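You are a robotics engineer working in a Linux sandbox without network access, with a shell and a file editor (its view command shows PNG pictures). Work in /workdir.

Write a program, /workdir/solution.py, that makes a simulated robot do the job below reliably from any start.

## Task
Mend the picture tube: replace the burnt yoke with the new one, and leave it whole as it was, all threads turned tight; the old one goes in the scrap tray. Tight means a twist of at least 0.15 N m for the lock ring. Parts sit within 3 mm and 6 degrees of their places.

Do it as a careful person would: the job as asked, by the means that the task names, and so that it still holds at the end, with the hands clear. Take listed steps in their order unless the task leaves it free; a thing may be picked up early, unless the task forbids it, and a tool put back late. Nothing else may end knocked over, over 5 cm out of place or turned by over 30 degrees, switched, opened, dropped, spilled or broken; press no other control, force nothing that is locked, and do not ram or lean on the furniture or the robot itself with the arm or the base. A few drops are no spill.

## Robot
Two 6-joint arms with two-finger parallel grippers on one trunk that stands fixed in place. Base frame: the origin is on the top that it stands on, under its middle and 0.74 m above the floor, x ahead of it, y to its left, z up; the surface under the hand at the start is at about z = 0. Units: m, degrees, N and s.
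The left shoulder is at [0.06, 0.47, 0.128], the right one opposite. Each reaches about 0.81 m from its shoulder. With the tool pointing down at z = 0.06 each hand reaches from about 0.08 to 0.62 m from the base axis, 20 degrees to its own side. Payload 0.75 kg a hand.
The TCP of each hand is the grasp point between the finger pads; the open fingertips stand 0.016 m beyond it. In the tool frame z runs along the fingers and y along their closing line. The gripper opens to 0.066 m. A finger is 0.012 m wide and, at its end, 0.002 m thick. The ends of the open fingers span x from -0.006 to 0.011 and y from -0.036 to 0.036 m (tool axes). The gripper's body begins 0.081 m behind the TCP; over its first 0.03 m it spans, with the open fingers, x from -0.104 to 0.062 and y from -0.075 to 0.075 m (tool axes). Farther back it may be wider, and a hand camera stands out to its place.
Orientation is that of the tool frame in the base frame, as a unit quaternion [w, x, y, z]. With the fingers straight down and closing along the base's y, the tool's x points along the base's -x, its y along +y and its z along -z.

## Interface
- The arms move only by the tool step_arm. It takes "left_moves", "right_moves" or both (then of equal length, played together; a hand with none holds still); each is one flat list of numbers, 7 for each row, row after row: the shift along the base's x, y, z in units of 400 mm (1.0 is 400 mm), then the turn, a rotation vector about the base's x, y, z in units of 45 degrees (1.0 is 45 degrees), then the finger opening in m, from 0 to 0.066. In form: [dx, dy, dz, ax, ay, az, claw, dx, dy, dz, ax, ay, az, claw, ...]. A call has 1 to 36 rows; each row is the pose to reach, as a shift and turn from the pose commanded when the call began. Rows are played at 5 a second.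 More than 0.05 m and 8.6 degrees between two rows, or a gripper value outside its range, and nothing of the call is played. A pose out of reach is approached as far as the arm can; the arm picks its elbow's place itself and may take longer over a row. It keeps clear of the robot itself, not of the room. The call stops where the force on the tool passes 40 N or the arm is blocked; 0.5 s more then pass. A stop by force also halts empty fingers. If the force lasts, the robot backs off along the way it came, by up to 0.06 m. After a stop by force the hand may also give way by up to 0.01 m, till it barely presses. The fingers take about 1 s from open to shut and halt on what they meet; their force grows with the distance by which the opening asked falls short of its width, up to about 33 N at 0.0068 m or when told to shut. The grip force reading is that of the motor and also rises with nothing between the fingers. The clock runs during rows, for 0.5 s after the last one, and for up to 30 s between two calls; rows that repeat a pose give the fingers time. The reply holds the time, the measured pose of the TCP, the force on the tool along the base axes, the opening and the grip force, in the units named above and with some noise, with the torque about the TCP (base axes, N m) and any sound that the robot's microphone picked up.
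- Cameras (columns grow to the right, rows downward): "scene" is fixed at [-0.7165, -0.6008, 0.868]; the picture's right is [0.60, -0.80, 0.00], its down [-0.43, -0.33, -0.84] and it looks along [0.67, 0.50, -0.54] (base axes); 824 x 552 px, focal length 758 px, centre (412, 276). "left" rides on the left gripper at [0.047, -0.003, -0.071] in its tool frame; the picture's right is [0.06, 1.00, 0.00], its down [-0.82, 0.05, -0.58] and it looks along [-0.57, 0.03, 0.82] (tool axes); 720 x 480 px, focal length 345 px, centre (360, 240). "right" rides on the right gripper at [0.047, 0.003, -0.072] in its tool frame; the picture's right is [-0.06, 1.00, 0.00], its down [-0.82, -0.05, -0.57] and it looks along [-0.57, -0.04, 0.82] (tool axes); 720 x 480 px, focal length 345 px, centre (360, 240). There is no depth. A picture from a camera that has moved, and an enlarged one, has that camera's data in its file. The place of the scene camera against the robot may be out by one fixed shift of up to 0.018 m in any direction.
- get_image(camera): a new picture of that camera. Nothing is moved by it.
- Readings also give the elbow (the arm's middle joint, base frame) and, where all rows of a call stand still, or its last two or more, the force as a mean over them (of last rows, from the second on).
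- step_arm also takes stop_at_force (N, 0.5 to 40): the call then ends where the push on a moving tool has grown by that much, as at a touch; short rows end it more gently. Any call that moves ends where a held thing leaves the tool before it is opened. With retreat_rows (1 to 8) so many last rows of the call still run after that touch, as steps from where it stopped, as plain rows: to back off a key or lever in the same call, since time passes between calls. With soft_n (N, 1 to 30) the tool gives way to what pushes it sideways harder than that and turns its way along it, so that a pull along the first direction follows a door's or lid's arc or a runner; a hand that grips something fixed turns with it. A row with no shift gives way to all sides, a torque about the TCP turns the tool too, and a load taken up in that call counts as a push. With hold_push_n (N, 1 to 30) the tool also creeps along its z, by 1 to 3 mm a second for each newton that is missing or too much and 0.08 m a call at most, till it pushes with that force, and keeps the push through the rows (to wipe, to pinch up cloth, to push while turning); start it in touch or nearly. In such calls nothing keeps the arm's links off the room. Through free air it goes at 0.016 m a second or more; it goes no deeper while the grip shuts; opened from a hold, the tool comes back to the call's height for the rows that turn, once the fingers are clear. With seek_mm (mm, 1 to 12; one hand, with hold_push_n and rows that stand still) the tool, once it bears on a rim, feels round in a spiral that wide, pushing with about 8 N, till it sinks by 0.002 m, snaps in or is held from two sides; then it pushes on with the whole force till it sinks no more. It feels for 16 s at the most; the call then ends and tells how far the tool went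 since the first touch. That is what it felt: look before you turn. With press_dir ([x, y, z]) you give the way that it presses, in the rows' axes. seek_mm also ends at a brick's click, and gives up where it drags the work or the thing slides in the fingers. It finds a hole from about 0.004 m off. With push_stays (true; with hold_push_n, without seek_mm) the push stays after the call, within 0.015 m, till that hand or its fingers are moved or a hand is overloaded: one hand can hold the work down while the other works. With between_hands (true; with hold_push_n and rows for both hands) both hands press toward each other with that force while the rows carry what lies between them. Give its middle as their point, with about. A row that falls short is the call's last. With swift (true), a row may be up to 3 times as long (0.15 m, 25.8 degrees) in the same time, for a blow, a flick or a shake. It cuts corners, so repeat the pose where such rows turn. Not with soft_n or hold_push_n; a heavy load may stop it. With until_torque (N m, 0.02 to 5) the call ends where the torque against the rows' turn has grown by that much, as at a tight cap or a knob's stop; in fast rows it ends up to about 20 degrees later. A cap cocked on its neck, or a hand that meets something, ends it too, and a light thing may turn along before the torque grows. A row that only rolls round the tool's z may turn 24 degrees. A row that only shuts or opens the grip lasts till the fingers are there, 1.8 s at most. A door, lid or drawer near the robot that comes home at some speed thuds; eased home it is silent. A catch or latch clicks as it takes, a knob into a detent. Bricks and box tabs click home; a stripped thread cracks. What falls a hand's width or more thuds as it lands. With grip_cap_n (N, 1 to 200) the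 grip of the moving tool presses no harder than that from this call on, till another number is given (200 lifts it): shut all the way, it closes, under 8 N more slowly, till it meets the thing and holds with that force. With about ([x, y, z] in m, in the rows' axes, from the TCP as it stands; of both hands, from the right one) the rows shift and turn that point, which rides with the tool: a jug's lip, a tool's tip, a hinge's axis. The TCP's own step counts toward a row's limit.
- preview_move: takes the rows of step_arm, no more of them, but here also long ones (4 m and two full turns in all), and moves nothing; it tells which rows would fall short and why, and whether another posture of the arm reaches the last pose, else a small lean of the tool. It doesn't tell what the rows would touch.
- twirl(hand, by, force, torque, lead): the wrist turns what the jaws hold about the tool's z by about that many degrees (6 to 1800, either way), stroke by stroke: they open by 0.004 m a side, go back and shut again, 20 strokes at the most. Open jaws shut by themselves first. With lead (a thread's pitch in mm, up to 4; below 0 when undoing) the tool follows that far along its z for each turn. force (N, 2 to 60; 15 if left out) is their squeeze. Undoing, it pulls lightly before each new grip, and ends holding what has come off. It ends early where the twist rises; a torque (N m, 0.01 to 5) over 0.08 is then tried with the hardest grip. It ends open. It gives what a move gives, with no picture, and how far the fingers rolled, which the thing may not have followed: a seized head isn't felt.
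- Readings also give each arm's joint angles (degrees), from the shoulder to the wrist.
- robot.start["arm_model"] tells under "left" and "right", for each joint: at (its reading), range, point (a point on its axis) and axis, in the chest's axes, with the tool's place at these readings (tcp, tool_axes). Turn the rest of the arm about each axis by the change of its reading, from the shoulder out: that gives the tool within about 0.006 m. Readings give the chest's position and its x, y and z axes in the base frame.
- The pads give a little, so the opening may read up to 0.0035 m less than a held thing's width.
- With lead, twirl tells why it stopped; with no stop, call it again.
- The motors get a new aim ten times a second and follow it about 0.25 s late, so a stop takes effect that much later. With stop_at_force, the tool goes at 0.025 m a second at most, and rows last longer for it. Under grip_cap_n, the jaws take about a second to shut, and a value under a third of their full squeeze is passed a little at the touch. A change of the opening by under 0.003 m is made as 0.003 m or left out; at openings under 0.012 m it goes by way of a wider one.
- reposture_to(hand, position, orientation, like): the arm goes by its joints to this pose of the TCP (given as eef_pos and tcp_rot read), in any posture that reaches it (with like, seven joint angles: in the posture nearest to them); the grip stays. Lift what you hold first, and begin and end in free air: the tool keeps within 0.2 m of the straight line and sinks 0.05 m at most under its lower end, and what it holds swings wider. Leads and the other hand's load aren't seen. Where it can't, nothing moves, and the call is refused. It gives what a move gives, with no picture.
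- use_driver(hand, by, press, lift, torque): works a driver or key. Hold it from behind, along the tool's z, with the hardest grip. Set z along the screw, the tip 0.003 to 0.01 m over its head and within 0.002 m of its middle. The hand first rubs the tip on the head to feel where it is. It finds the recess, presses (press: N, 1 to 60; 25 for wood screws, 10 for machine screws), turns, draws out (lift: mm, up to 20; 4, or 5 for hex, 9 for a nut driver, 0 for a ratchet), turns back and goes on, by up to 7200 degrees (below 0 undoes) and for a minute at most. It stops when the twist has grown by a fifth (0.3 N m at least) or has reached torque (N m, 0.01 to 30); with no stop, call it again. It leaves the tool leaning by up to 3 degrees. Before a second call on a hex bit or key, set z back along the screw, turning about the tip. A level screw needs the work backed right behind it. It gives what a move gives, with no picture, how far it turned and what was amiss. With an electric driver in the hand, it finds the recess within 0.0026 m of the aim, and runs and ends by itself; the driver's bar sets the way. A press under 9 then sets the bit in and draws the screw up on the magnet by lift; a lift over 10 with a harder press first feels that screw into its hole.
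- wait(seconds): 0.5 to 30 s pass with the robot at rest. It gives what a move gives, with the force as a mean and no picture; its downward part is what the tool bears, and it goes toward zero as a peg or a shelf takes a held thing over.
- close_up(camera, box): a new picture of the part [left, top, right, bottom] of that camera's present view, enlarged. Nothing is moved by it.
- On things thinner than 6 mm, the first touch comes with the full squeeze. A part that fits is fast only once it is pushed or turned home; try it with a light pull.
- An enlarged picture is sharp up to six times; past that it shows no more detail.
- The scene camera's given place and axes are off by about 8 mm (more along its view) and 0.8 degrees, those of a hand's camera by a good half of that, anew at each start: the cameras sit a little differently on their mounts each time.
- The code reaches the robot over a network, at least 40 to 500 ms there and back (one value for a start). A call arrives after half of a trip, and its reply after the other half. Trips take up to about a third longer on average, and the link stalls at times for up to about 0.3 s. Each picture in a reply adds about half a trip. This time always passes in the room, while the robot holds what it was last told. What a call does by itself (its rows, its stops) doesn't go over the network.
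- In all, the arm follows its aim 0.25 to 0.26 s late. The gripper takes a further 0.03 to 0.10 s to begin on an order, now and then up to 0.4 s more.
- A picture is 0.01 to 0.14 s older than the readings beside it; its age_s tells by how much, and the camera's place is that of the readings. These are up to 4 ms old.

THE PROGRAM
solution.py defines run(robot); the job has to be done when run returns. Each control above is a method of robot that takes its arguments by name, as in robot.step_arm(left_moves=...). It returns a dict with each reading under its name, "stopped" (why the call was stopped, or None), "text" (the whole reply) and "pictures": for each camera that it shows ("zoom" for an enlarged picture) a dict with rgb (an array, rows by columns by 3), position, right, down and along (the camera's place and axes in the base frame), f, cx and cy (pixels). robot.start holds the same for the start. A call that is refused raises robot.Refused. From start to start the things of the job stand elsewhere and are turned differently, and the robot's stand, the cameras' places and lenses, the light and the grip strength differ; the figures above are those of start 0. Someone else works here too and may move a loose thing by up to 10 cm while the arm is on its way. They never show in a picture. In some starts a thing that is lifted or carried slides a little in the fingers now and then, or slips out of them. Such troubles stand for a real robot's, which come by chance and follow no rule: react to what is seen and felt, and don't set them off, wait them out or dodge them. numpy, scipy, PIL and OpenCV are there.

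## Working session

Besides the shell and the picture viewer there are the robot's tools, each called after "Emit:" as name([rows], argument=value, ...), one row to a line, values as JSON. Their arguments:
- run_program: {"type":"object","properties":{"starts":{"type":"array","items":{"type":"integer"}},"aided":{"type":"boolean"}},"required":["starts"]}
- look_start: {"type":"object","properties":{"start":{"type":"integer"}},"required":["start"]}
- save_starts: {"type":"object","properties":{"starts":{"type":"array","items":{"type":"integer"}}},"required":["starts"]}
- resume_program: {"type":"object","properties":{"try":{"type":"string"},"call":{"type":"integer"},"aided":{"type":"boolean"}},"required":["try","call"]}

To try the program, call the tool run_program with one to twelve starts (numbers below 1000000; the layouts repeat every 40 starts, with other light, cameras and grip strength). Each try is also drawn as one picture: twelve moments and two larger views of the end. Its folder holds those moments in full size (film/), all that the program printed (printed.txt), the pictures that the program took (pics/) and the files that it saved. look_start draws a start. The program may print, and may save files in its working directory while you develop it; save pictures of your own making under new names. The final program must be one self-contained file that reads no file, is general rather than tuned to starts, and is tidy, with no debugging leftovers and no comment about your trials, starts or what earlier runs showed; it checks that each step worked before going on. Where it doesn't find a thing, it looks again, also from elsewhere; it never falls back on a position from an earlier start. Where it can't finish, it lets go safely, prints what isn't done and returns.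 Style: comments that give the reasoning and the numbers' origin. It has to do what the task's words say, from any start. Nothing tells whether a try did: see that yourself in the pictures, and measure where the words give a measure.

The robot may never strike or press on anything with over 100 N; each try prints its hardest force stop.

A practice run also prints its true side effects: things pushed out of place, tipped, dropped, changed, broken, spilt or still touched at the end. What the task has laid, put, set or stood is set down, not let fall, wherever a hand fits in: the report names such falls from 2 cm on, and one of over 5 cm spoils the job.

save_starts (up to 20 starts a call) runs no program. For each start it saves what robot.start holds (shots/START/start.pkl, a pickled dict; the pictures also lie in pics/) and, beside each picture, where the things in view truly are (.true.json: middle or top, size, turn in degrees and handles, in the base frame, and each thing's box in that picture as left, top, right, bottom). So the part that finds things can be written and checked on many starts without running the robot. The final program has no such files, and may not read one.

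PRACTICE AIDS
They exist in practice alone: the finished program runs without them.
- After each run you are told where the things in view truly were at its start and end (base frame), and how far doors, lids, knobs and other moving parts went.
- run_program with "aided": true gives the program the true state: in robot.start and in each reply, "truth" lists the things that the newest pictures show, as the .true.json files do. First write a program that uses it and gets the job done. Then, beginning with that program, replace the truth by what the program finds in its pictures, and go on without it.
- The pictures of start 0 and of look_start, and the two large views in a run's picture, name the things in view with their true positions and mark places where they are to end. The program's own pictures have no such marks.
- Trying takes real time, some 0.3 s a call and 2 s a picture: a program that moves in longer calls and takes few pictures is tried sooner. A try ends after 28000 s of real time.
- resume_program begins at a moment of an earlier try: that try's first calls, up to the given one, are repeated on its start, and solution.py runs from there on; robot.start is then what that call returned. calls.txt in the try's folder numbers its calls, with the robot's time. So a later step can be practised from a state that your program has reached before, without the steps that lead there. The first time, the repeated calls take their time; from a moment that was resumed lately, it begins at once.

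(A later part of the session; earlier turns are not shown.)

```bash
cd /workdir; sed -n 1,420p src/p6_job.py
```

```text
# ---------------------------------------------------------------- the job

ABOVE_NECK = NECK_TOP + 8  # mm: a part's foot at this height is clear of the pins
THREAD_START = 157         # mm: the lock ring's foot rests here before it is screwed down
STROKE = 300               # degrees: most of the wrist's roll, and whole flats of the lock ring
TIGHT = 0.3                # N m as read: twice what is asked, as up to 0.05 of it is the wrist's own friction
CARRY = 55                 # mm: a carried part's foot clears the tallest loose part
MOST_STEPS = 55            # the job takes 13; a slip adds 2, and standing a tumbled part up again 2 to 6
LEANS = (-55, -42, -25, -12, 0, 12, 25, 35, 45, 58)

# The tool's pose in the part's frame, the least and most opening (mm) to be expected, and whether the part
# can be fitted from this grip. The pads give, so the opening reads up to 3.5 mm less than the width.
Grip = namedtuple('Grip', 'pose least most plain')


def plain_grip(part, height, width, heading):
    """From straight above. The pads' middle is 3 mm off the wrist's axis, about which the lock ring turns."""
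    ahead = 0 if part is LOCK_RING else 3
    return Grip(upright(yaw=heading) @ hand(np.array([ahead, 0, height + TIPS]) * MM, 0), width - 5, width + 3, True)


def leaning_grips(part, pose):
    """For a part that has tumbled or is hemmed in. The fingers close level, and the hand leans about that line."""
    height, width, headings, aside = part.waists[-1 if tilt_of(pose) > 140 else 0]
    lines = np.array([pose[:3, :3] @ toward(heading + 90) for heading in headings])
    slopes = np.abs(lines[:, 2])
    for x, y, _ in lines[slopes < slopes.min() + 0.1]:
        waist = upright(apply(pose, [0, 0, height * MM]), np.degrees(np.arctan2(-x, y)))
        for lean in LEANS:
            T = waist @ frame([-np.sign(lean) * aside * MM, 0, 0]) @ leaning(lean)
            T = T @ frame(np.array([-3, 0, 7 - TIPS]) * MM)  # 7 mm up the pads, but with their tips above the table
            T = raised(T, max(0, 2.5 - (apply(T, FINGER_TIP[:3] * np.array(MM))[:, 2].min() - lowest(part, pose)) / MM))
            if clears_table(raised(T, -lowest(part, pose) / MM)):
                # A tab or the terminal block may come between the fingers as well.
                yield Grip(inv(pose) @ T, width - 6, width + 14, False)


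def stances(part, held):
    """The ways in which a part that is held so can be put down at the origin."""
    if lean_of(inv(held)) < 15:
        return [np.eye(4)]
    poses = [resting(part, leaning(lean) @ held) for lean in LEANS]
    return [pose for pose in poses if clears_table(pose @ inv(held))]


def askew(pose):
    """What speaks against letting go of a part that is tilted so. From beyond 85 degrees it may fall on its head."""
    return tilt_of(pose) / 60 + (tilt_of(pose) > 85)


def is_upright(pose):
    return tilt_of(pose) < 0.1


class Job:
    def __init__(self, robot):
        self.arms = [Arm(robot, side) for side in ('right', 'left')]
        self.table = Table()
        self.worker = self.arm = self.arms[0]  # the arm that works on the tube, and the one that is out now
        self.stack = list(OLD_STACK)           # what is on the tube, from the bottom up
        self.unsure = set()                    # those of them that have not been seen to sit right
        self.poses = {}                        # where the things on the table were last seen
        self.part = None                       # the part being handled
        self.attempt = None                    # the tool's pose for taking it or putting it down
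        self.failures = []                     # the attempts that went wrong
        self.lost = None                       # its last known pose, while it has to be looked for
        self.scrapped = False
        self.wrong_way_up = False              # the lock ring on the neck has been felt to be upside down

    # -------- getting about

    def known_solids(self, arm, without):
        """The robot's own body, the tube (its stand's plate comes last), and the things on the table."""
        things = TRUNK + [points + each.shoulder * [1, 1, 0] for each in self.arms for points in ARM_BASE]
        things += [apply(pose, points) for part, pose in self.poses.items() if part is not without
                   for points in (TRAY_SHELL if part is TRAY else solids(part.model, np.eye(4)))]
        return things if arm.tube is None else things + solids(tube_model(self.stack), arm.tube)[::-1]

    def surroundings(self, arm, without=None):
        return Surroundings(self.table, self.known_solids(arm, without))

    def masked(self, arm, view, part):
        """A view with the known things hidden, but for the stand's plate and the tray, where this part may lie."""
        things = self.known_solids(arm, without=TRAY if part is BURNT_YOKE else part)[:-1]
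        return view.behind(points for points in things if points[:, 2].max() < TALLEST)

    def go(self, arm, T):
        """The empty hand travels high. A part is carried low, so that it does not fall far if it slips.

        But it is never lowered over the tube's stand: the funnel would fling it across the table.
        """
        around, points = self.surroundings(arm), hand_points(arm.opening)
        high = not arm.load and norm(gap(T, arm.pose)[:2]) > 0.03
        if arm.load:
            points = np.vstack([points, apply(arm.held, drum(arm.load.radius, 0, arm.load.height, sides=12))])

        def floor(P):
            if not arm.load:
                return around.floor(P, points)
            over_stand = np.all(np.abs(apply(inv(arm.tube), P[:3, 3])[:2]) < [0.11, 0.095])
            return max(around.floor(P, points), (ABOVE_NECK * MM + arm.held[2, 3]) * over_stand)

        arm.travel(T, floor, TRAVEL_Z if high else 0)

    def rest(self, arm):
        self.go(arm, hand(arm.around(0.24, 0, TRAVEL_Z), 0))

    def use(self, arm):
        """Only one arm is out at a time, so that they never meet."""
        if arm is not self.arm:
            self.rest(self.arm)
            self.arm = arm
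        return arm

    def reaches_neck(self, arm):
        """Can this arm lift a yoke clear of the neck?"""
        return arm.ceiling(arm.polar(arm.tube[:3, 3])[0] + 0.02) > (ABOVE_NECK + 4 + NEW_YOKE.grips[0][0] + TIPS) * MM

    def overreach(self, arm, place):
        """By how much a place on the table is too far for the hand to point straight down there."""
        return max(0, arm.polar(place)[0] - FARTHEST, BACKMOST - place[0])

    def arm_for(self, place):
        """The arm that is best placed to go there, or None if even a leaning hand falls short."""
        arm = min(self.arms, key=lambda arm: (self.overreach(arm, place), arm is not self.arm))
        return arm if self.overreach(arm, place) < 0.06 else None

    # -------- looking round

    def look_round(self, arm, direction):
        """Six views from above, which together show the table all round this side of the arm."""
        for roll in np.arange(-150, 151, 60) * (1 if arm.roll < 0 else -1):
            self.go(arm, hand(arm.around(0.27, direction, TRAVEL_Z), direction - roll))
            yield arm.look()

    def inward(self, arm):
        """The direction from an arm's shoulder to the work in front of the robot."""
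        return -50 * np.sign(arm.shoulder[1])

    def get_bearings(self, arm):
        """Find the tube and calibrate the arm on it. Returns the views taken for that."""
        views, matches = [], []
        self.use(arm)
        for direction in self.inward(arm) * np.array([1, 1.5, 0]):
            views += self.look_round(arm, direction)
            arm.find_fingers(views[-6:])
            matches = [match for match in (search_tube(arm.place(view)) for view in views) if match]
            log('tube in', [round(m.share, 2) for m in matches])  #DEV
            if matches:
                break
        else:
            raise Trouble('the picture tube is not to be seen')
        miss = arm.calibrate(matches)
        # Near views from several sides tell the joints' offsets apart. They stay above the tube's own ground,
        # or as near to it as the arm gets.
        direction = arm.polar(arm.tube[:3, 3])[1]
        for roll, z in ((-80, 0.26), (0, 0.25), (80, 0.26), (0, 0.33)):
            place = arm.tube[:3, 3] - 0.04 * toward(direction - roll)
            while arm.ceiling(arm.polar(place)[0]) < z:
                place -= 0.01 * toward(direction)
            dx, dy, _ = arm.tube[:3, 3] - place
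            self.go(arm, hand(place + [0, 0, z], np.degrees(np.arctan2(dy, dx))))
            views.append(arm.look())
            match = Match(views[-1], TUBE.model, arm.tube, 5, 1.5, narrowing(views[-1], raised(arm.tube, 100), 8))
            match = match if match.share > 0.7 else search_tube(views[-1])
            log('near', match and round(match.share, 2))  #DEV
            if match:
                matches.append(match)
                miss = arm.calibrate(matches)
        if len(matches) < 3 or miss > 1:
            raise Trouble(f'the {arm.side} camera gives no clear view of the tube')
        arm.agree_on(self.arms[0].tube)
        self.rest(arm)
        return [arm.place(view) for view in views]

    def survey(self):
        for arm in self.arms:
            self.rest(arm)
        views = [view for arm in self.arms for view in self.get_bearings(arm)]
        for _ in range(2):  # the second round spreads from what the first has found
            for view in views:
                self.table.add(view, self.arms[0].tube)
        for part in (NEW_YOKE, TRAY):
            matches = (match for view in views for match in self.search_table(view, part))
            match = next((match for match in matches if match.share > 0.75), None)
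            self.poses[part] = level(match.pose) if match else self.find(part, self.arms)
            note('survey', part, self.poses[part])  #DEV
        # From now on the new yoke is known by its pose, and its place is bare once it has been taken.
        place = self.poses[NEW_YOKE][:3, 3]
        self.table.votes[self.table.near(place, NEW_YOKE.radius + 20)] = 1
        self.worker = min(self.arms, key=lambda arm: (not self.reaches_neck(arm), arm.polar(place)[0]))

    def search_table(self, view, part, around=None, radius=0.45):
        """Matches of a part on the table. The leaflet's drawings of it have no bare table round them."""
        matches = search(view, part, view.pose[:3, 3] if around is None else around, radius)
        room = self.table.room()
        return [match for match in matches
                if np.mean(self.table.at(room, apply(match.pose, disc(part.radius + 30, 0))) > 0) > 0.15]

    def find(self, part, arms):
        """Look for a thing all over the table, and return its pose."""
        studied = []
        for share in (1, 0, 1.6):
            for arm in arms:
                pose = self.pick_out(arm, part, self.look_round(self.use(arm), share * self.inward(arm)), studied)
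                if pose is not None:
                    return pose
        raise Trouble(f'the {part.name} is not to be found')

    def pick_out(self, arm, part, views, studied):
        """A thing's pose, if these views show it standing on the table, or a patch of its colour proves to be it."""
        around, patches = self.surroundings(arm), []
        for view in views:
            view = self.masked(arm, view, part)
            match = best_of(self.search_table(view, part))
            if match and match.share > 0.75 and self.table.at(around.known[0], match.pose[:3, 3]) == 0:
                # From afar, a part that leans on something looks upright too, and a mug's rim like the lock ring.
                pose = level(match.pose) if part is TRAY else self.study(part, match.pose[:3, 3])
                if pose is not None:
                    return pose
            if part is not TRAY:
                likely = likely_places(view, part.patch, 0.004, view.pose[:3, 3], 0.45)
                patches += [(score, place) for score, place in likely if self.arm_for(place)]

        def promise(patch):
            # Where the table was covered from the start, it is more likely something else, or a drawing.
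            score, place = patch
            near = place + disc(20, 0, 12)
            covered = (self.table.at(self.table.votes, near) < 0) & (self.table.at(around.known[0], near) == 0)
            return score - 0.6 * np.mean(covered)

        most = len(studied) + 3
        for score, place in sorted(patches, key=promise, reverse=True):
            is_new = all(norm(place - other) > 0.04 for other in studied)
            if is_new and promise((score, place)) > 0.25 and len(studied) < most:
                studied.append(place)
                log('    patch %.2f %.2f' % (score, promise((score, place))), (place * 1e3).round())  #DEV
                pose = self.study(part, place)
                if pose is not None:
                    return pose
        return None

    def study(self, part, place):
        """Look at a place closely from two sides. Returns the pose of the part if it is there, however it lies."""
        arm = self.arm_for(place)
        if arm is None:
            return None
        around, options, views = self.surroundings(arm), [], []
        for heading in range(0, 360, 30):
            for back in (0.02, 0.08, 0.14, 0.2):
                T = hand(place - back * toward(heading) + [0, 0, 0.085], heading)
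                T = at_height(T, max(T[2, 3], around.floor(T, OPEN_HAND)))
                eye = (T @ arm.mount)[:3, 3]
                if arm.reaches(T) and arm.polar(T[:3, 3])[0] > 0.19:
                    cost = norm(eye - place) + 0.3 * around.hides(eye, place) + self.failures_near(T)
                    options.append((cost, heading, T))
        if len(options) < 2:
            return None
        first = min(options, key=lambda option: option[0])
        second = min(options, key=lambda option: option[0] - 0.003 * min(abs(wrap(option[1] - first[1])), 90))
        self.use(arm)
        for _, _, self.attempt in (first, second):
            self.go(arm, self.attempt)
            views.append(self.masked(arm, arm.look(), part) if place[2] < 0.1 else arm.look())
        self.attempt = None
        pose = search_lying(views, part, place)
        # A ring's outline tells its tilt only roughly.
        if pose is None or tilt_of(pose) > (20 if part in REVERSIBLE else 7):
            return pose
        match = best_of(filter(None, (match_standing(view, part, level(pose), 4) for view in views)))
        return level(match.pose) if match and match.share > 0.75 else pose

    def see_tube(self, arm, view, unsure=None, beyond_mm=0):
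        """Correct where this arm has the tube, by a view from where it is about to work, if it is out by so much."""
        neck = np.array([0, 0, 0.17])
        for mm in (3, 10):
            match = Match(view, tube_model(self.stack, unsure), arm.tube, mm, (0.3, 0.3, 1),
                          narrowing(view, raised(arm.tube, 150), mm), pivot=apply(arm.tube, neck))
            log('    tube %.2f' % match.share, match.hits, mmdeg(gap(match.pose @ frame(neck), arm.tube @ frame(neck))))  #DEV
            if match.share > 0.6:
                if norm(apply(match.pose, neck) - apply(arm.tube, neck)) > beyond_mm * MM:
                    arm.tube = upright(apply(match.pose, neck) - neck, yaw_of(match.pose))
                return

    def see_top(self, arm, view, part):
        """The pose of a part on the neck, on top of what is under it, or None if it is not there."""
        self.see_tube(arm, view, part)
        heights = (part.seat, THREAD_START) if part is LOCK_RING else (part.seat,)
        if part is not BOARD:
            view = view.behind(solids(neck_above(part.seat + part.height + 2), arm.tube))
        matches = (match_standing(view, part, raised(arm.tube, z), 2) for z in heights)
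        match = best_of(match for match in matches
                        if match and shows_turn(match, part) and norm(gap(match.pose, arm.tube)[:2]) < 2.5 * MM)
        log('    top', part.name, match and ('%.2f' % match.share, match.hits, mmdeg(gap(match.pose, raised(arm.tube, part.seat)))))  #DEV
        return match and upright([*arm.tube[:2, 3], match.pose[2, 3]], yaw_of(match.pose))

    def see_loose(self, view, part):
        """The pose of a thing on the table: where it was last, or up to 10 cm away if someone has moved it."""
        if not is_upright(self.poses[part]):
            match = best_of(match_lying(view, part, self.poses[part], mm, 3) for mm in (0, 12))
            log('    lying', part.name, '%.2f' % match.share, match.hits, mmdeg(gap(match.pose, self.poses[part])))  #DEV
            if match.share < 0.5:
                return None
            self.poses[part] = match.pose
            return match.pose
        match = match_standing(view, part, self.poses[part])
        match = match or best_of(self.search_table(view, part, self.poses[part][:3, 3], 0.13))
        log('    loose', part.name, match and ('%.2f' % match.share, match.hits, mmdeg(gap(match.pose, self.poses[part]))))  #DEV
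        if match:
            # Of the turns that look alike, keep the one nearest to the last.
            last = yaw_of(self.poses[part])
            turned = wrap(yaw_of(match.pose) - last, part.symmetry) * shows_turn(match, part)
            self.poses[part] = upright(match.pose[:3, 3], last + turned)
        return match and self.poses[part]

    def see_load(self, arm):
        """Look how the part sits in the fingers. Returns the view, with the part as something in the way."""
        view, part = arm.look(), arm.load
        pivot = apply(arm.pose, [0, 0, TIPS * MM])
        T = arm.pose @ arm.held
        model = part.model if lean_of(inv(arm.held)) < 15 else facing(view, part, T)
        # The second fit allows for a slide of a few millimetres. It has to be clearly the better one.
        match, slid = (Match(view, model, T, mm, deg, narrowing(view, T, mm), pivot) for mm, deg in ((2, 1), (5, 5)))
        if slid.share > 0.7 and slid.hits.sum() > 1.15 * match.hits.sum():
            match = slid
        log('    load', part.name, '%.2f' % match.share, match.hits, match.tried, mmdeg(gap(match.pose, T)), 'SLID' * (match is slid))  #DEV
        if match.share > 0.5:
            arm.held = inv(arm.pose) @ match.pose
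        return view.behind(solids(part.model, arm.pose @ arm.held))

    # -------- room for the hand

    def failures_near(self, T):
        return sum(norm(gap(T, failed) / [0.03, 0.03, 0.03, 25, 25, 25]) < 1 for failed in self.failures)

    def drawback(self, arm, around, T):
        """What speaks against working with the tool at T, to which it comes along the fingers or from above."""
        poses = T, drawn_back(T, CARRY), raised(T, CARRY)
        if not all(arm.reaches(P) for P in poses):
            return np.inf
        # A leaning hand is placed less exactly. On the neck there is room all round.
        crowding = max(around.crowding(arm_points(arm, P)) for P in poses[:2]) if around else 0
        return crowding * (1 + lean_of(T) / 15) + 2 * self.failures_near(T)

    def best_grip(self, arm, part, pose):
        """The grip with the most room and the least roll, from which the part can be fitted, or else be stood up."""
        around = None if part in self.stack else self.surroundings(arm, without=part)

        def cost(grip):
            T = pose @ grip.pose
            if grip.plain:
                detour = 2 * (part not in (BURNT_YOKE, LOCK_RING) and abs(arm.roll_for(arm.tube @ grip.pose)) > 150)
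            else:
                detour = 1.5 + 1.5 * min(map(askew, stances(part, inv(grip.pose))))
            return self.drawback(arm, around, T) + detour + abs(arm.roll_for(T)) / 1800

        options = [(cost(grip) + 0.7 * rank, grip) for rank, (height, width, headings) in enumerate(part.grips)
                   for grip in (plain_grip(part, height, width, heading) for heading in headings) if is_upright(pose)]
        if around and all(cost > 1.5 for cost, _ in options):
            options += [(cost(grip), grip) for grip in leaning_grips(part, pose)]
        least, grip = min(options, key=lambda option: option[0])
        log('    grip', part.name, 'cost %.2f' % least, 'w', grip.least, 'heading %.0f' % heading_of(pose @ grip.pose), *([] if grip.plain else ['LEAN %.0f' % np.degrees(np.arcsin(-(pose @ grip.pose)[2, 0])), 'tilt %.0f' % tilt_of(pose)]))  #DEV
        if least == np.inf:
            raise Trouble(f'the {part.name} is out of reach')
        return grip

    def best_turn(self, arm, around, place):
        """The pose in which to put the held part down at a place, as upright as may be, and what speaks against it."""
        ways = stances(arm.load, arm.held)
        least = min(map(askew, ways))

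        def cost(pose):
            T = pose @ inv(arm.held)
            # With the wrist 45 degrees off its middle, the grip from the opposite side is within its range too.
            # A hand leans best at a right angle to the arm.
            roll = abs(abs(arm.roll_for(T)) - 45 - lean_of(T))
            return self.drawback(arm, around, T) + 2.5 * (askew(pose) - least) + roll / 1800

        pose = min((upright(place, yaw) @ way for way in ways for yaw in ANY_HEADING), key=cost)
        return cost(pose), pose

    def free_spot(self, arm, users):
        """A pose for the held part on bare table, which all the given arms reach."""
        cells, around = self.table.cells, self.surroundings(arm)
        fits = around.room > (arm.load.radius + 8) * MM
        for part, pose in self.poses.items():
            if part is not TRAY:
                fits &= ~self.table.near(pose[:3, 3], part.radius + 55)  # room for the open fingers
        # Room counts up to what the hand's body needs; beyond that, nearness to the tube.
        outward = cells - arm.tube[:3, 3]
        distance = norm(outward, axis=-1)
        score = np.minimum(around.room, 0.07 + 0.001 * lean_of(inv(arm.held))) - 0.15 * distance
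        # A part that slips over the funnel is flung on the way it was going, so there should be table beyond the place.
        outward /= distance[..., None] + MM
        for beyond in (0.08, 0.14, 0.2):
            score -= 0.015 * (self.table.at(self.table.votes, cells + beyond * outward) <= 0)
        farthest = FARTHEST - 0.005 if len(users) > 1 else 0.45
        for user in users:
            # Not behind the shoulder: the arm would have to pass the trunk. Rather not close to it either.
            ahead, radius = cells[..., 0] - user.shoulder[0], norm(cells[..., :2] - user.shoulder[:2], axis=-1)
            fits &= (radius > 0.19) & (radius < farthest) & (ahead > -0.08 * radius)
            score -= 0.4 * np.maximum(0.26 - radius, 0)
        score[~fits] = -np.inf
        options = [(np.inf, None)]
        while len(options) < 10 and score.max() > -np.inf and options[-1][0] > 0.2:
            place = cells[np.unravel_index(score.argmax(), score.shape)]
            options.append(self.best_turn(arm, around, place))
            score[self.table.near(place, 15 + 5 * len(options))] = -np.inf
        log('    spot', ['%.0f %.0f c%.2f' % (*p[:2, 3] * 1e3, c) for c, p in options[1:]])  #DEV
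        cost, pose = min(options, key=lambda option: option[0])
        if cost > 7:
            raise Trouble(f'there is no free place for the {arm.load.name}')
        return pose

    # -------- taking

    def height_of_load(self, arm):
        """Of the held part's foot above the tube's, in mm."""
```

```bash
cd /workdir; sed -n 420,840p src/p6_job.py
```

```text
        """Of the held part's foot above the tube's, in mm."""
        return ((arm.pose @ arm.held)[2, 3] - arm.tube[2, 3]) / MM

    def inspect(self, arm, part, heading):
        """Look down on the tube from just above it. Returns the pose of this part on the neck, or None."""
        for turned in (0, 60):
            roll = wrap(arm.polar(arm.tube[:3, 3])[1] - heading)
            T = hand(apply(arm.tube, [0, 0, (ABOVE_NECK + 12 + TIPS) * MM]), heading + turned * np.sign(roll))
            if arm.reaches(T):
                self.go(arm, T)
                pose = self.see_top(arm, arm.look(), part)
                if pose is not None:
                    return pose
        return None

    def close_on(self, arm, part, pose, grip):
        """Shut the fingers on a part in this pose, and feel that it is as wide as it should be."""
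        arm.grip(0)
        if arm.opening / MM > grip.least + 6:
            arm.pause()  # the gripper is sometimes late
        if not grip.least < arm.opening / MM < grip.most:
            log('    width', arm.opening, grip.least)  #DEV
            raise Mishap(f'the fingers missed the {part.name}')
        arm.load, arm.held, arm.width = part, inv(arm.pose) @ pose, arm.opening
        arm.held[1, 3] = 0  # the fingers centre it between them
        self.attempt = None
        note('gripped', part, pose, arm)  #DEV

    def take_from_tube(self, arm, part):
        pose = raised(arm.tube, part.seat)
        pose = self.inspect(arm, part, heading_of(pose @ self.best_grip(arm, part, pose).pose))
        if pose is None:
            raise Mishap(f'the {part.name} is not to be seen on the neck')
        self.unsure.add(part)
        if part is LOCK_RING:
            self.unscrew(arm, pose)
        else:
            grip = self.best_grip(arm, part, pose)
            self.attempt = T = pose @ grip.pose
            self.go(arm, at_height(T, arm.pose[2, 3]))
            arm.line(T)
            arm.settle(T)
            self.close_on(arm, part, pose, grip)
        if part is BOARD and not self.follows(arm, 38):
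            raise Mishap('the neck board does not come off')
        if arm.feel(raised(arm.pose, ABOVE_NECK + 4 - self.height_of_load(arm)), 12) > 4:
            raise Mishap(f'the {part.name} sticks on the neck')
        self.stack.remove(part)
        if part is LOCK_RING and self.wrong_way_up:
            arm.held, self.wrong_way_up = turned_over(part, arm.held), False

    def take_from_table(self, arm, part):
        """Pick up a loose part. Returns the grip."""
        def stays(within_mm):
            before = self.poses[part]
            if self.see_loose(arm.look(), part) is None:
                raise Mishap(f'the {part.name} is not where it was')
            moved = gap(self.poses[part], before)
            return norm(moved[:3]) < within_mm * MM and norm(moved[3:]) < 15

        def tool(back_mm=0):
            return drawn_back(self.poses[part] @ grip.pose, back_mm)

        for _ in range(4):
            grip = self.best_grip(arm, part, self.poses[part])
            self.attempt = tool()
            self.go(arm, tool(CARRY))
            # Look from above, and again with the fingers round the part: it may be moved at any time.
            if stays(15):
                arm.settle(tool(CARRY - 5), 3)
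                arm.line(tool())
                if stays(4):
                    arm.settle(tool())
                    self.close_on(arm, part, self.poses[part], grip)
                    del self.poses[part]
                    arm.line(raised(arm.pose, CARRY))
                    return grip
                arm.line(drawn_back(arm.pose, 30))
        raise Mishap(f'the {part.name} does not stay put')

    def follows(self, arm, most_n):
        """Aim ever higher above the held part (some 4 N a millimetre), until it comes along or the pull is so hard."""
        start = arm.pose
        for mm in range(3, 22, 3):
            arm.line(raised(start, mm), 3, learn=False)
            log('    pull', mm, mmdeg(gap(arm.pose, start)), 'F', arm.force, 'w %.1f' % (arm.opening * 1e3))  #DEV
            if arm.pose[2, 3] - start[2, 3] > 2.5 * MM:
                return True
            if -arm.force[2] > most_n:
                break
        return False

    # -------- the lock ring

    def grip_lock_ring(self, arm, pose, roll):
        """Take the lock ring, which has this pose on the neck, by the flats that are nearest to this roll."""
        # One height of grip serves over the 4 mm that the ring travels.
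        middle = upright(apply(arm.tube, [0, 0, (LOCK_RING.seat + THREAD_START) / 2 * MM]), yaw_of(pose))
        height, width, headings = LOCK_RING.grips[0]
        grip = min((plain_grip(LOCK_RING, height, width, heading) for heading in headings),
                   key=lambda grip: abs(arm.roll_for(middle @ grip.pose) - roll))
        T = middle @ grip.pose
        arm.grip(0.05)
        arm.spin(arm.roll - arm.roll_for(T))
        arm.line(T)
        arm.settle(T)
        self.close_on(arm, LOCK_RING, middle, grip)

    def unscrew(self, arm, pose):
        """Turn the lock ring back stroke by stroke, until it follows a light pull. Its thread has three turns."""
        for _ in range(8):
            self.grip_lock_ring(arm, pose, STROKE / 2)
            arm.line(raised(arm.pose, 1.5), learn=False)  # lean upward, so that the arm goes with the thread
            arm.spin(STROKE)
            log('    stroke', mmdeg(gap(arm.pose @ arm.held, arm.tube)), 'F', arm.force, 'M', arm.torque)  #DEV
            if self.follows(arm, 7):
                return
            pose = level(arm.pose @ arm.held)
        raise Mishap('the lock ring does not come off')

    def tighten(self, arm, pose):
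        """Screw the lock ring down stroke by stroke until its twist rises, then pull it tight slowly."""
        for _ in range(9):
            self.grip_lock_ring(arm, pose, -STROKE / 2)
            arm.line(raised(arm.pose, -2.5), learn=False)  # press, so that the thread takes
            arm.spin(-STROKE, 12, until_torque=0.12)
            log('    stroke', mmdeg(gap(arm.pose @ arm.held, arm.tube)), 'F', arm.force, 'M', arm.torque)  #DEV
            if arm.stopped:
                self.grip_lock_ring(arm, level(arm.pose @ arm.held), 0)
                twists = [0]
                while len(twists) < 25 and np.mean(twists[-2:]) < TIGHT:
                    arm.spin(-2)
                    twists.append(arm.torque[2])
                log('    twists', np.array(twists))  #DEV
                note('tight', LOCK_RING, arm.pose @ arm.held, arm)  #DEV
                # A weak grip slips before TIGHT; it will do if the twist has stayed well over what is asked.
                if np.mean(twists[-2:]) >= TIGHT or np.median(twists[-7:]) > 0.22:
                    return self.let_go(arm)
            pose = level(arm.pose @ arm.held)
        # It has spun on the rings without taking the thread, and may have dragged them round.
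        self.unsure.update(RINGS)
        self.wrong_way_up = True
        raise Mishap('the lock ring does not come tight')

    # -------- putting

    def hover(self, arm, pose):
        """Carry the held part to above this pose, and look."""
        self.attempt = pose @ inv(arm.held)
        self.go(arm, raised(self.attempt, CARRY))
        return self.see_load(arm)

    def let_go(self, arm):
        arm.relax()
        arm.grip(WIDE_OPEN)

    def set_down(self, arm, pose):
        """Lower the held part to this pose until it bears on something, let go, and see that it is there."""
        part, T = arm.load, pose @ inv(arm.held)
        early = arm.feel(raised(T, 8), 12) > 4 or arm.feel(raised(T, -8), 3) > 18
        # If it has touched early at another place too, it is the part that has slid down in the fingers.
        arm.balked = early and not arm.balked
        if arm.balked:
            self.table.votes[self.table.near(pose[:3, 3], part.radius)] = -1
            raise Mishap(f'something is in the way of the {part.name}')
        self.poses[part] = level(arm.pose @ arm.held) if is_upright(pose) else arm.pose @ arm.held
        self.let_go(arm)
        self.attempt = None
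        arm.line(drawn_back(arm.pose, 30))
        # Out of a leaning hand it topples, and has to be looked at from above.
        if lean_of(T) > 15 or not is_upright(pose) or self.see_loose(arm.look(), part) is None:
            self.lost = self.poses[part]
        note('set down', part, self.poses[part], arm)  #DEV

    def park(self, arm, users):
        pose = self.free_spot(arm, users)
        self.hover(arm, pose)
        self.set_down(arm, pose)

    def scrap(self, arm):
        for _ in range(3):
            tray = self.poses[TRAY]
            place = tray[:3, 3] * [1, 1, 0] + [0, 0, TRAY_FLOOR * MM]
            pose = self.best_turn(arm, self.surroundings(arm), place)[1]
            if self.see_loose(self.hover(arm, pose), TRAY) is None:
                self.park(arm, [arm])
                del self.poses[TRAY]
                self.poses[TRAY] = self.find(TRAY, self.arms)
                return
            if norm(gap(self.poses[TRAY], tray)[:2]) < 0.012:
                self.set_down(arm, pose)
                self.scrapped = self.in_tray(BURNT_YOKE)
                return
        raise Mishap('the scrap tray does not stay put')

    def in_tray(self, part):
        if part not in self.poses:
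            return False
        return np.all(np.abs(apply(inv(self.poses[TRAY]) @ self.poses[part], part.middle)) < 0.04)

    def put_away(self, arm):
        """Get the held part out of the hand: to the tray, or to where the arm that needs it next can reach it."""
        if arm.load is not BURNT_YOKE:
            self.park(arm, {arm, self.worker})
        elif not self.overreach(arm, self.poses[TRAY][:3, 3]):
            self.scrap(arm)
        else:
            self.park(arm, self.arms)

    def fit(self, arm):
        """Slide the held part down the neck, make it fast, and see that it sits right."""
        part = arm.load
        turns = sorted(range(0, 360, part.symmetry), key=lambda yaw: abs(wrap(yaw)))
        yaw = next((yaw for yaw in turns if abs(arm.roll_for(arm.tube @ upright(yaw=yaw) @ inv(arm.held))) < 155), 0)

        def tool(z):
            return arm.tube @ upright([0, 0, z * MM], yaw) @ inv(arm.held)

        self.see_load(arm)  # it shows best against the bare table
        self.go(arm, tool(ABOVE_NECK + 8))
        # The part hides the neck now, so this view is less exact than the last one with an empty hand.
        self.see_tube(arm, self.see_load(arm), beyond_mm=2.5)
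        if lean_of(tool(0)) > 8:
            raise Mishap(f'the {part.name} has tilted in the fingers')
        arm.line(tool(ABOVE_NECK), 8)
        arm.settle(tool(ABOVE_NECK - 3), 0.8)
        note('over neck', part, arm.pose @ arm.held, arm)  #DEV
        rest = THREAD_START if part is LOCK_RING else part.seat
        # Short steps until the bore has passed the glass's shoulder at 170 mm, and again near the seat.
        for z, step_mm in ((max(165, rest + 4), 4), (rest + 4, 10), (rest - 3, 3)):
            held_up = self.height_of_load(arm) > z + 2 and arm.feel(tool(z), step_mm) > 2
            if held_up and self.height_of_load(arm) > rest + 3:
                raise Mishap(f'the {part.name} does not go onto the neck')
        self.stack.append(part)
        self.unsure.add(part)
        if part is BOARD:
            self.push_home(arm)
        felt = self.height_of_load(arm)
        self.let_go(arm)
        note('fitted', part, raised(arm.tube, part.seat), arm)  #DEV
        pose = self.inspect(arm, part, heading_of(arm.pose))
        if part is LOCK_RING and pose is not None:
            # Upside down, after a fall, it looks the same, but sinks to its seat without taking the thread.
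            log('    lock ring felt %.1f seen %.1f' % (felt, gap(pose, arm.tube)[2] / MM))  #DEV
            self.wrong_way_up = felt + gap(pose, arm.tube)[2] / MM < THREAD_START + LOCK_RING.seat
            if self.wrong_way_up:
                raise Mishap('the lock ring is upside down')
            self.tighten(arm, pose)
            pose = self.check_rings(arm)
        if not self.sits_right(arm, part, pose):
            raise Mishap(f'the {part.name} does not sit right')
        self.unsure.remove(part)

    def push_home(self, arm):
        """Aim below the board, lower each time, until it snaps onto its pins."""
        start = arm.pose
        for mm in range(3, 20, 2):
            arm.line(raised(start, -mm), 3, learn=False)
            log('    push', mm, mmdeg(gap(arm.pose, start)), 'F', arm.force, 'w %.1f' % (arm.opening * 1e3))  #DEV
            if arm.heard_a_click():
                return
        raise Mishap('the neck board does not snap home')

    def sits_right(self, arm, part, pose):
        """Well within the 3 mm and 6 degrees that the task allows. The lock ring's turn is set by its thread."""
        if pose is None:
            return False
        off = gap(pose, raised(arm.tube, part.seat))
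        return abs(off[2]) < 2 * MM and (part is LOCK_RING or abs(wrap(off[5], part.symmetry)) < 4)

    def check_rings(self, arm):
        """The lock ring's pose. It can drag the ring under it round as it comes tight, so look at that one too."""
        headings = yaw_of(arm.tube) + np.array([90, 270])  # from these both of its tabs show
        pose = self.inspect(arm, LOCK_RING, min(headings, key=lambda h: abs(arm.roll_for(hand(arm.tube[:3, 3], h)))))
        ring = RINGS[-1]
        over_it = solids(LOCK_RING.model, raised(arm.tube, LOCK_RING.seat)) + solids(neck_above(165), arm.tube)
        view = arm.look().behind(over_it)
        match = match_standing(view, ring, raised(arm.tube, ring.seat), 2)
        log('    under', match and ('%.2f' % match.share, match.hits, mmdeg(gap(match.pose, raised(arm.tube, ring.seat)))))  #DEV
        if match and not self.sits_right(arm, ring, match.pose):
            self.unsure.add(ring)
        return pose

    # -------- the steps

    def parts_done(self):
        """How many parts, from the bottom up, are as they are to stay."""
        right = [have is want and have not in self.unsure for have, want in zip(self.stack, NEW_STACK)]
        return (right + [False]).index(False)

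    def undone(self):
        left = [f'the {part.name} is not fitted' for part in NEW_STACK[self.parts_done():]]
        return left if self.scrapped else left + ['the burnt yoke is not in the scrap tray']

    def step(self):
        """Do the next thing that the state of the work asks for. After a mishap the same rules pick up the thread."""
        done = self.parts_done()
        if self.lost is not None:
            self.track_down(self.arm, self.part)
        elif self.arm.load:
            self.put_away(self.arm)
        elif len(self.stack) > done:
            self.part = self.stack[-1]
            # The burnt yoke goes straight to the tray if one arm reaches both.
            arm = next((arm for arm in self.arms if self.part is BURNT_YOKE and self.reaches_neck(arm)
                        and not self.overreach(arm, self.poses[TRAY][:3, 3])), self.worker)
            log('=== off', self.part.name, arm.side)  #DEV
            self.take_from_tube(self.use(arm), self.part)
            self.put_away(arm)
        else:
            self.part = NEW_STACK[done] if done < len(NEW_STACK) else BURNT_YOKE
            goal = self.poses[TRAY] if self.part is BURNT_YOKE else self.worker.tube
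            arm = min(self.arms, key=lambda arm: (self.overreach(arm, self.poses[self.part][:3, 3]),
                                                  self.overreach(arm, goal[:3, 3]) > 0, arm is not self.worker))
            log('=== on', self.part.name, arm.side)  #DEV
            grip = self.take_from_table(self.use(arm), self.part)
            if grip.plain and arm is self.worker and self.part is not BURNT_YOKE:
                self.fit(arm)
            else:
                self.put_away(arm)

    def get_clear(self):
        """After a mishap: leave a part that is on the neck there, keep hold of any other, and bring the hand up."""
        arm = self.arm
        arm.pause()
        on_neck = arm.load and norm(gap(arm.pose, arm.tube)[:2]) < 0.02 and self.height_of_load(arm) < ABOVE_NECK
        if arm.load and not arm.holds():
            # If the fingers have shut on something, it is the neck, or else the part in some other place.
            arm.load, arm.width = None if on_neck or arm.is_empty() else arm.load, arm.opening
        if arm.load in self.stack:
            arm.feel(raised(arm.pose, min(-1, arm.load.seat - self.height_of_load(arm))), 6)
            arm.load = None
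        if arm.load is None:
            if self.lost is None and self.part is not None:
                self.lost = self.poses.get(self.part, arm.pose @ arm.held)
            self.let_go(arm)
        elif on_neck:
            arm.feel(raised(arm.pose, ABOVE_NECK + 4 - self.height_of_load(arm)), 12)
        arm.line(raised(arm.pose, 20))
        arm.line(arm.aloft(arm.pose))

    def track_down(self, arm, part):
        """Find out where a part has got to: on the neck, near the hand, or elsewhere on the table."""
        log('=== track', part.name)  #DEV
        near, pose = apply(self.lost, part.middle) * [1, 1, 0], None
        if norm(near - arm.tube[:3, 3]) < 0.08 or part in self.stack:
            if part not in self.stack:
                self.stack.append(part)
            self.unsure.add(part)
            if self.inspect(arm, part, arm.polar(arm.tube[:3, 3])[1]) is None:
                self.stack.remove(part)
                pose = self.study(part, apply(arm.tube, [0, 0, 0.16]))  # it may hang askew on the pins
        self.poses.pop(part, None)
        if part not in self.stack:
            if pose is None and self.table.at(self.surroundings(arm).known[0], near) < 0.02:
                pose = self.study(part, near)
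            if pose is None:
                radius, direction = self.use(arm).polar(near)
                self.go(arm, arm.aloft(hand(arm.around(np.clip(radius - 0.08, 0.2, 0.45), direction, 0), direction)))
                views = chain([arm.look()], self.look_round(arm, np.clip(direction, -75, 75)))
                pose = self.pick_out(arm, part, views, [])
            if pose is None:
                pose = self.find(part, sorted(self.arms, key=lambda other: other is not arm))
            # Only for the lock ring does it matter which side is up. That is taken to be as it last was.
            up = self.lost[:3, 2] if part is LOCK_RING else [0, 0, 1]
            self.poses[part] = turned_over(part, pose) if part in REVERSIBLE and pose[:3, 2] @ up < 0 else pose
        if part is BURNT_YOKE:
            # Having dropped into the tray, it is still to be set down there, unless it lies too awkwardly to be taken.
            self.scrapped = self.in_tray(part) and (self.scrapped or not is_upright(self.poses[part]))
        note('tracked', part, self.poses.get(part), arm)  #DEV
        self.lost = None

    def work(self):
        if not restore(self):  #DEV
            self.survey()  #DEV
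        #FINAL self.survey()
        clear = True
        for _ in range(MOST_STEPS):
            checkpoint(self)  #DEV
            try:
                if not clear:
                    self.get_clear()
                    clear = True
                self.step()
            except Mishap as mishap:
                log('!!!', mishap)  #DEV
                note('mishap', self.part, None, self.arm)  #DEV
                print(f'Trying again: {mishap}.')
                if self.attempt is not None:
                    self.failures.append(self.attempt)
                self.attempt, clear = None, False
            if clear and self.lost is None and not self.undone():
                return
        raise Trouble('too much has gone wrong')

    def finish(self):
        """Leave nothing in the hand and the hands clear of the work."""
        if self.undone():
            self.get_clear()
            if self.arm.load:
                self.park(self.arm, [self.arm])
        self.rest(self.arm)


def run(robot):
    robot = Spy(robot)  #DEV
    job = JOB[0] = Job(robot)  #DEV
    #FINAL job = Job(robot)
    for stage in (job.work, job.finish):
        try:
            stage()
        except Exception as trouble:  # whatever went wrong, the hand is still to be emptied and drawn back
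            log('GIVE UP', traceback.format_exc())  #DEV
            print(f'Giving up: {trouble}.')
    print('Not done: ' + '; '.join(job.undone()) + '.' if job.undone() else 'The picture tube is mended.')
```

```bash
cd /workdir; cat my/i2.py; cat my/ed.py; cat src/dev.py; cat my/build.sh; cat my/final.py
```

```text
exec(open('/workdir/my/nb.py').read())
PARTS={p.name:p for p in OLD_STACK+[NEW_YOKE,TRAY]}
def job_of(run,call=None):
    S=pickle.load(open(run+'/S.pkl','rb')); R=S[min(S) if call is None else max(c for c in S if c<=call)]
    job=Job.__new__(Job); job.arms=[arm_of(run,s,call) for s in('right','left')]; job.table=Table(); job.stack=[PARTS[n] for n in R['stack']]; job.unsure=set()
    job.worker=job.arms[R['worker']]; job.arm=job.arms[R['arm']]; job.poses={PARTS[n]:T for n,T in R['poses'].items()}
    job.table.votes=R['votes']*1.; job.failures=[]; job.attempt=None; job.wrong_way_up=job.scrapped=False; job.lost=None; job.part=None
    return job
PATHS=[]; JS=[]
LO=np.array([-175,-104,2,-175,-105,-175]); HI=np.array([175,70,178,175,126,175])
def follow(self,postures,learn=True):
    PATHS.append(np.array([self.pose_at(j)[:3,3] for j in postures])); self.joints=postures[-1]; JS.append(np.array(postures))
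    P=np.array(postures)
    if (P<LO).any() or (P>HI).any(): print('LIMIT',self.side,P.min(0),P.max(0))
Arm.follow=follow; Arm.take_aim=lambda s:None
if __name__=='__main__':
  ims=[]
  for r in sys.argv[1:]:
    if not os.path.exists(r+'/S.pkl'): continue
    job=job_of(r); PATHS.clear(); t=time.time(); out=[]; carried=[]
    for part in OLD_STACK[::-1]:
        arm=next((a for a in job.arms if part is BURNT_YOKE and job.reaches_neck(a) and not job.overreach(a,job.poses[TRAY][:3,3])),job.worker)
        pose=raised(arm.tube,part.seat); g=job.best_grip(arm,part,pose).pose; arm.opening=.066
        job.go(arm,raised(arm.tube,196)@g); arm.load,arm.held,arm.opening=part,inv(g),part.grips[0][1]*MM; job.stack.remove(part)
        if part is BURNT_YOKE and not job.overreach(arm,job.poses[TRAY][:3,3]): spot=job.best_turn(arm,job.surroundings(arm),job.poses[TRAY][:3,3]*[1,1,0]+[0,0,.004])[1]
        else: spot=job.free_spot(arm,job.arms if part is BURNT_YOKE else [arm])
        c=job.drawback(arm,job.surroundings(arm),spot@g)
        job.go(arm,raised(spot@g,CARRY)); P=PATHS[-1]; carried.append(P); foot=P[:,2]-g[2,3]
        out.append('%s c%.2f'%(part.name[:5],c)); job.poses[part]=spot; arm.load=None
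    for part in NEW_STACK+[BURNT_YOKE]:
        arm=job.worker if part is not BURNT_YOKE else min(job.arms,key=lambda a:job.overreach(a,job.poses[TRAY][:3,3]))
        if part is BURNT_YOKE and job.in_tray(part): continue
        g=job.best_grip(arm,part,job.poses[part]); T=job.poses[part]@g.pose; out.append('%s %s %.2f'%(part.name[:3],g.plain*1,job.drawback(arm,job.surroundings(arm,part),T))); del job.poses[part]
        if part is BURNT_YOKE:
            arm.load,arm.held=part,inv(g.pose); out.append('tray %.2f'%job.best_turn(arm,job.surroundings(arm),job.poses[TRAY][:3,3]*[1,1,0]+[0,0,.004])[0])
    print(r[5:],'%.1fs'%(time.time()-t),' | '.join(out))
    a=job.surroundings(job.worker); im=np.zeros((250,450,3),np.uint8); im[a.room>0]=(200,230,200); im[a.unknown>0]=(90,90,90); k=a.known[0]; im[k>0]=np.clip(np.c_[80+k[k>0]*900,k[k>0]*600,k[k>0]*0],0,255)
    im=cv2.resize(im,None,fx=3,fy=3,interpolation=cv2.INTER_NEAREST)
    for P in carried:
        for p in P: cv2.circle(im,tuple(((p[1::-1]-job.table.origin[::-1])/CELL*3).astype(int).tolist()),2,(0,0,255) if p[2]<.15 else (255,0,255),-1)
    ims.append(cv2.resize(im[::-1,::-1][130:700,200:1150],None,fx=.6,fy=.6,interpolation=cv2.INTER_AREA))
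  tile(ims,'my/a.png',3)
def sub(f,a,b,n=1):
    s=open(f).read(); assert s.count(a)>=1,(f,a); assert n==0 or s.count(a)==n,(f,a,s.count(a)); open(f,'w').write(s.replace(a,b))
def between(f,a,b,new):
    s=open(f).read(); assert s.count(a)==1,(f,a,s.count(a)); i=s.index(a); j=s.index(b,i); open(f,'w').write(s[:i]+new+s[j:])
P1,P2,P3,P4,P5,P6=['/workdir/src/'+n for n in('p1_geom.py','p2_parts.py','p3_vis.py','p4_arm.py','p5_table.py','p6_job.py')]


# ---- development wrapper
import pickle,time,traceback
np.set_printoptions(precision=2,suppress=True,linewidth=220,legacy='1.25')
LOG=open('log.txt','w'); PICS=[]; CALLS=[0]; VERBOSE=True; SPY=[None]
def log(*x): print('[%d]'%CALLS[0],*x,file=LOG,flush=True)
def mmdeg(g): return np.r_[g[:3]*1e3,g[3:]].round(1)
T0=time.time(); MAX_CALLS=1300; MAX_S=9500
class Halt(BaseException): pass
class Spy:
    def __init__(s,robot): s.r=robot; s.start=robot.start; s.Refused=robot.Refused; s.truth=robot.start.get('truth'); SPY[0]=s
    def __getattr__(s,name):
        def f(**kw):
            CALLS[0]+=1
            if CALLS[0]>MAX_CALLS or time.time()-T0>MAX_S: raise Halt()
            r=getattr(s.r,name)(**kw)
            if r.get('truth'): s.truth=r['truth']
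            extra=[l for l in r['text'].split('\n') if l.strip() and not l.startswith(('left','right','chest','t:','stops so far'))]
            if name not in('get_image','close_up') and (extra or r['stopped']): log('   >>',name,' | '.join(extra)[:300],'|',r['stopped'] if str(r['stopped'])[:30] not in r['text'] else '')
            return r
        return f
_look=Arm.look
def look(self,tag=''):
    v=_look(self)
    PICS.append(dict(call=CALLS[0],tag=tag,side=self.side,pose=v.pose,cover=v.cover,tool=self.pose,f=v.f,opening=self.opening,truth=self.robot.truth,joints=self.joints,tube=self.tube,load=self.load and self.load.name,held=self.held)); return v
Arm.look=look
def note(what,part,pose,arm=None):
    if part is None: return
    name=part.name.replace(' ring',' magnet ring') if part in RINGS else part.name
    t=[t for t in SPY[0].truth or [] if t['name']==name and 'centre' in t]
    log('  *',what,part.name,None if pose is None else (pose[:3,3]*1e3).round(1),None if pose is None else '%.1f'%yaw_of(pose)+' T%.0f'%tilt_of(pose)*(not is_upright(pose)),'w %.1f'%(arm.opening*1e3) if arm else '','| last truth',*([t[0]['centre'][:2],t[0]['foot_top_z'][0],t[0]['yaw'],t[0]['tilt']] if t else []))
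PARTS={p.name:p for p in OLD_STACK+[NEW_YOKE,TRAY]}; PARTS[None]=None; STATES={}; RESUME=None; JOB=[None]
def nm(p): return p and p.name
def checkpoint(job):
    STATES[CALLS[0]]=dict(call=CALLS[0],arms=[{**{k:copy.deepcopy(v) for k,v in a.__dict__.items() if k not in('robot','load')},'load':nm(a.load)} for a in job.arms],worker=job.arms.index(job.worker),arm=job.arms.index(job.arm),
        stack=[p.name for p in job.stack],unsure=[p.name for p in job.unsure],part=nm(job.part),lost=job.lost,scrapped=job.scrapped,failures=list(job.failures),wrong=job.wrong_way_up,poses={p.name:T for p,T in job.poses.items()},votes=job.table.votes.astype(np.int8))
def restore(job):
    R=RESUME
    if not R: return False
    for a,d in zip(job.arms,R['arms']): a.__dict__.update(d); a.load=PARTS[a.load]
    job.worker=job.arms[R['worker']]; job.arm=job.arms[R['arm']]; job.stack=[PARTS[n] for n in R['stack']]; job.unsure={PARTS[n] for n in R['unsure']}; job.poses={PARTS[n]:T for n,T in R['poses'].items()}
    job.part=PARTS[R['part']]; job.lost=R['lost']; job.scrapped=R['scrapped']; job.failures=R['failures']; job.wrong_way_up=R['wrong']
    job.table.votes=R['votes']*1.; CALLS[0]=R['call']; return True
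_run=run
def run(robot):
    if RESUME: Arm.__init__=lambda s,r,side: s.__dict__.update(robot=r,load=None)
    try: _run(robot)
    except Halt: log('HALT'); print('HALT')
    except Exception: log('CRASH',traceback.format_exc()); print('CRASH',traceback.format_exc().split('\n')[-2])
    finally:
        job=JOB[0]
        pickle.dump(PICS,open('L.pkl','wb')); pickle.dump(job.table.votes,open('T.pkl','wb'))
        pickle.dump(STATES,open('S.pkl','wb'))
cd /workdir; cat src/p1_geom.py src/p2_parts.py src/p3_vis.py src/p4_arm.py src/p5_table.py src/p6_job.py src/dev.py $1 > solution.py; python3 -m py_compile solution.py
import re,sys
out=[]
for f in 'p0_head p1_geom p2_parts p3_vis p4_arm p5_table p6_job'.split():
    for l in open(f'/workdir/src/{f}.py'):
        if '#DEV' in l: continue
        out.append(l.replace('#FINAL ',''))
open(sys.argv[1],'w').write(''.join(out))
```

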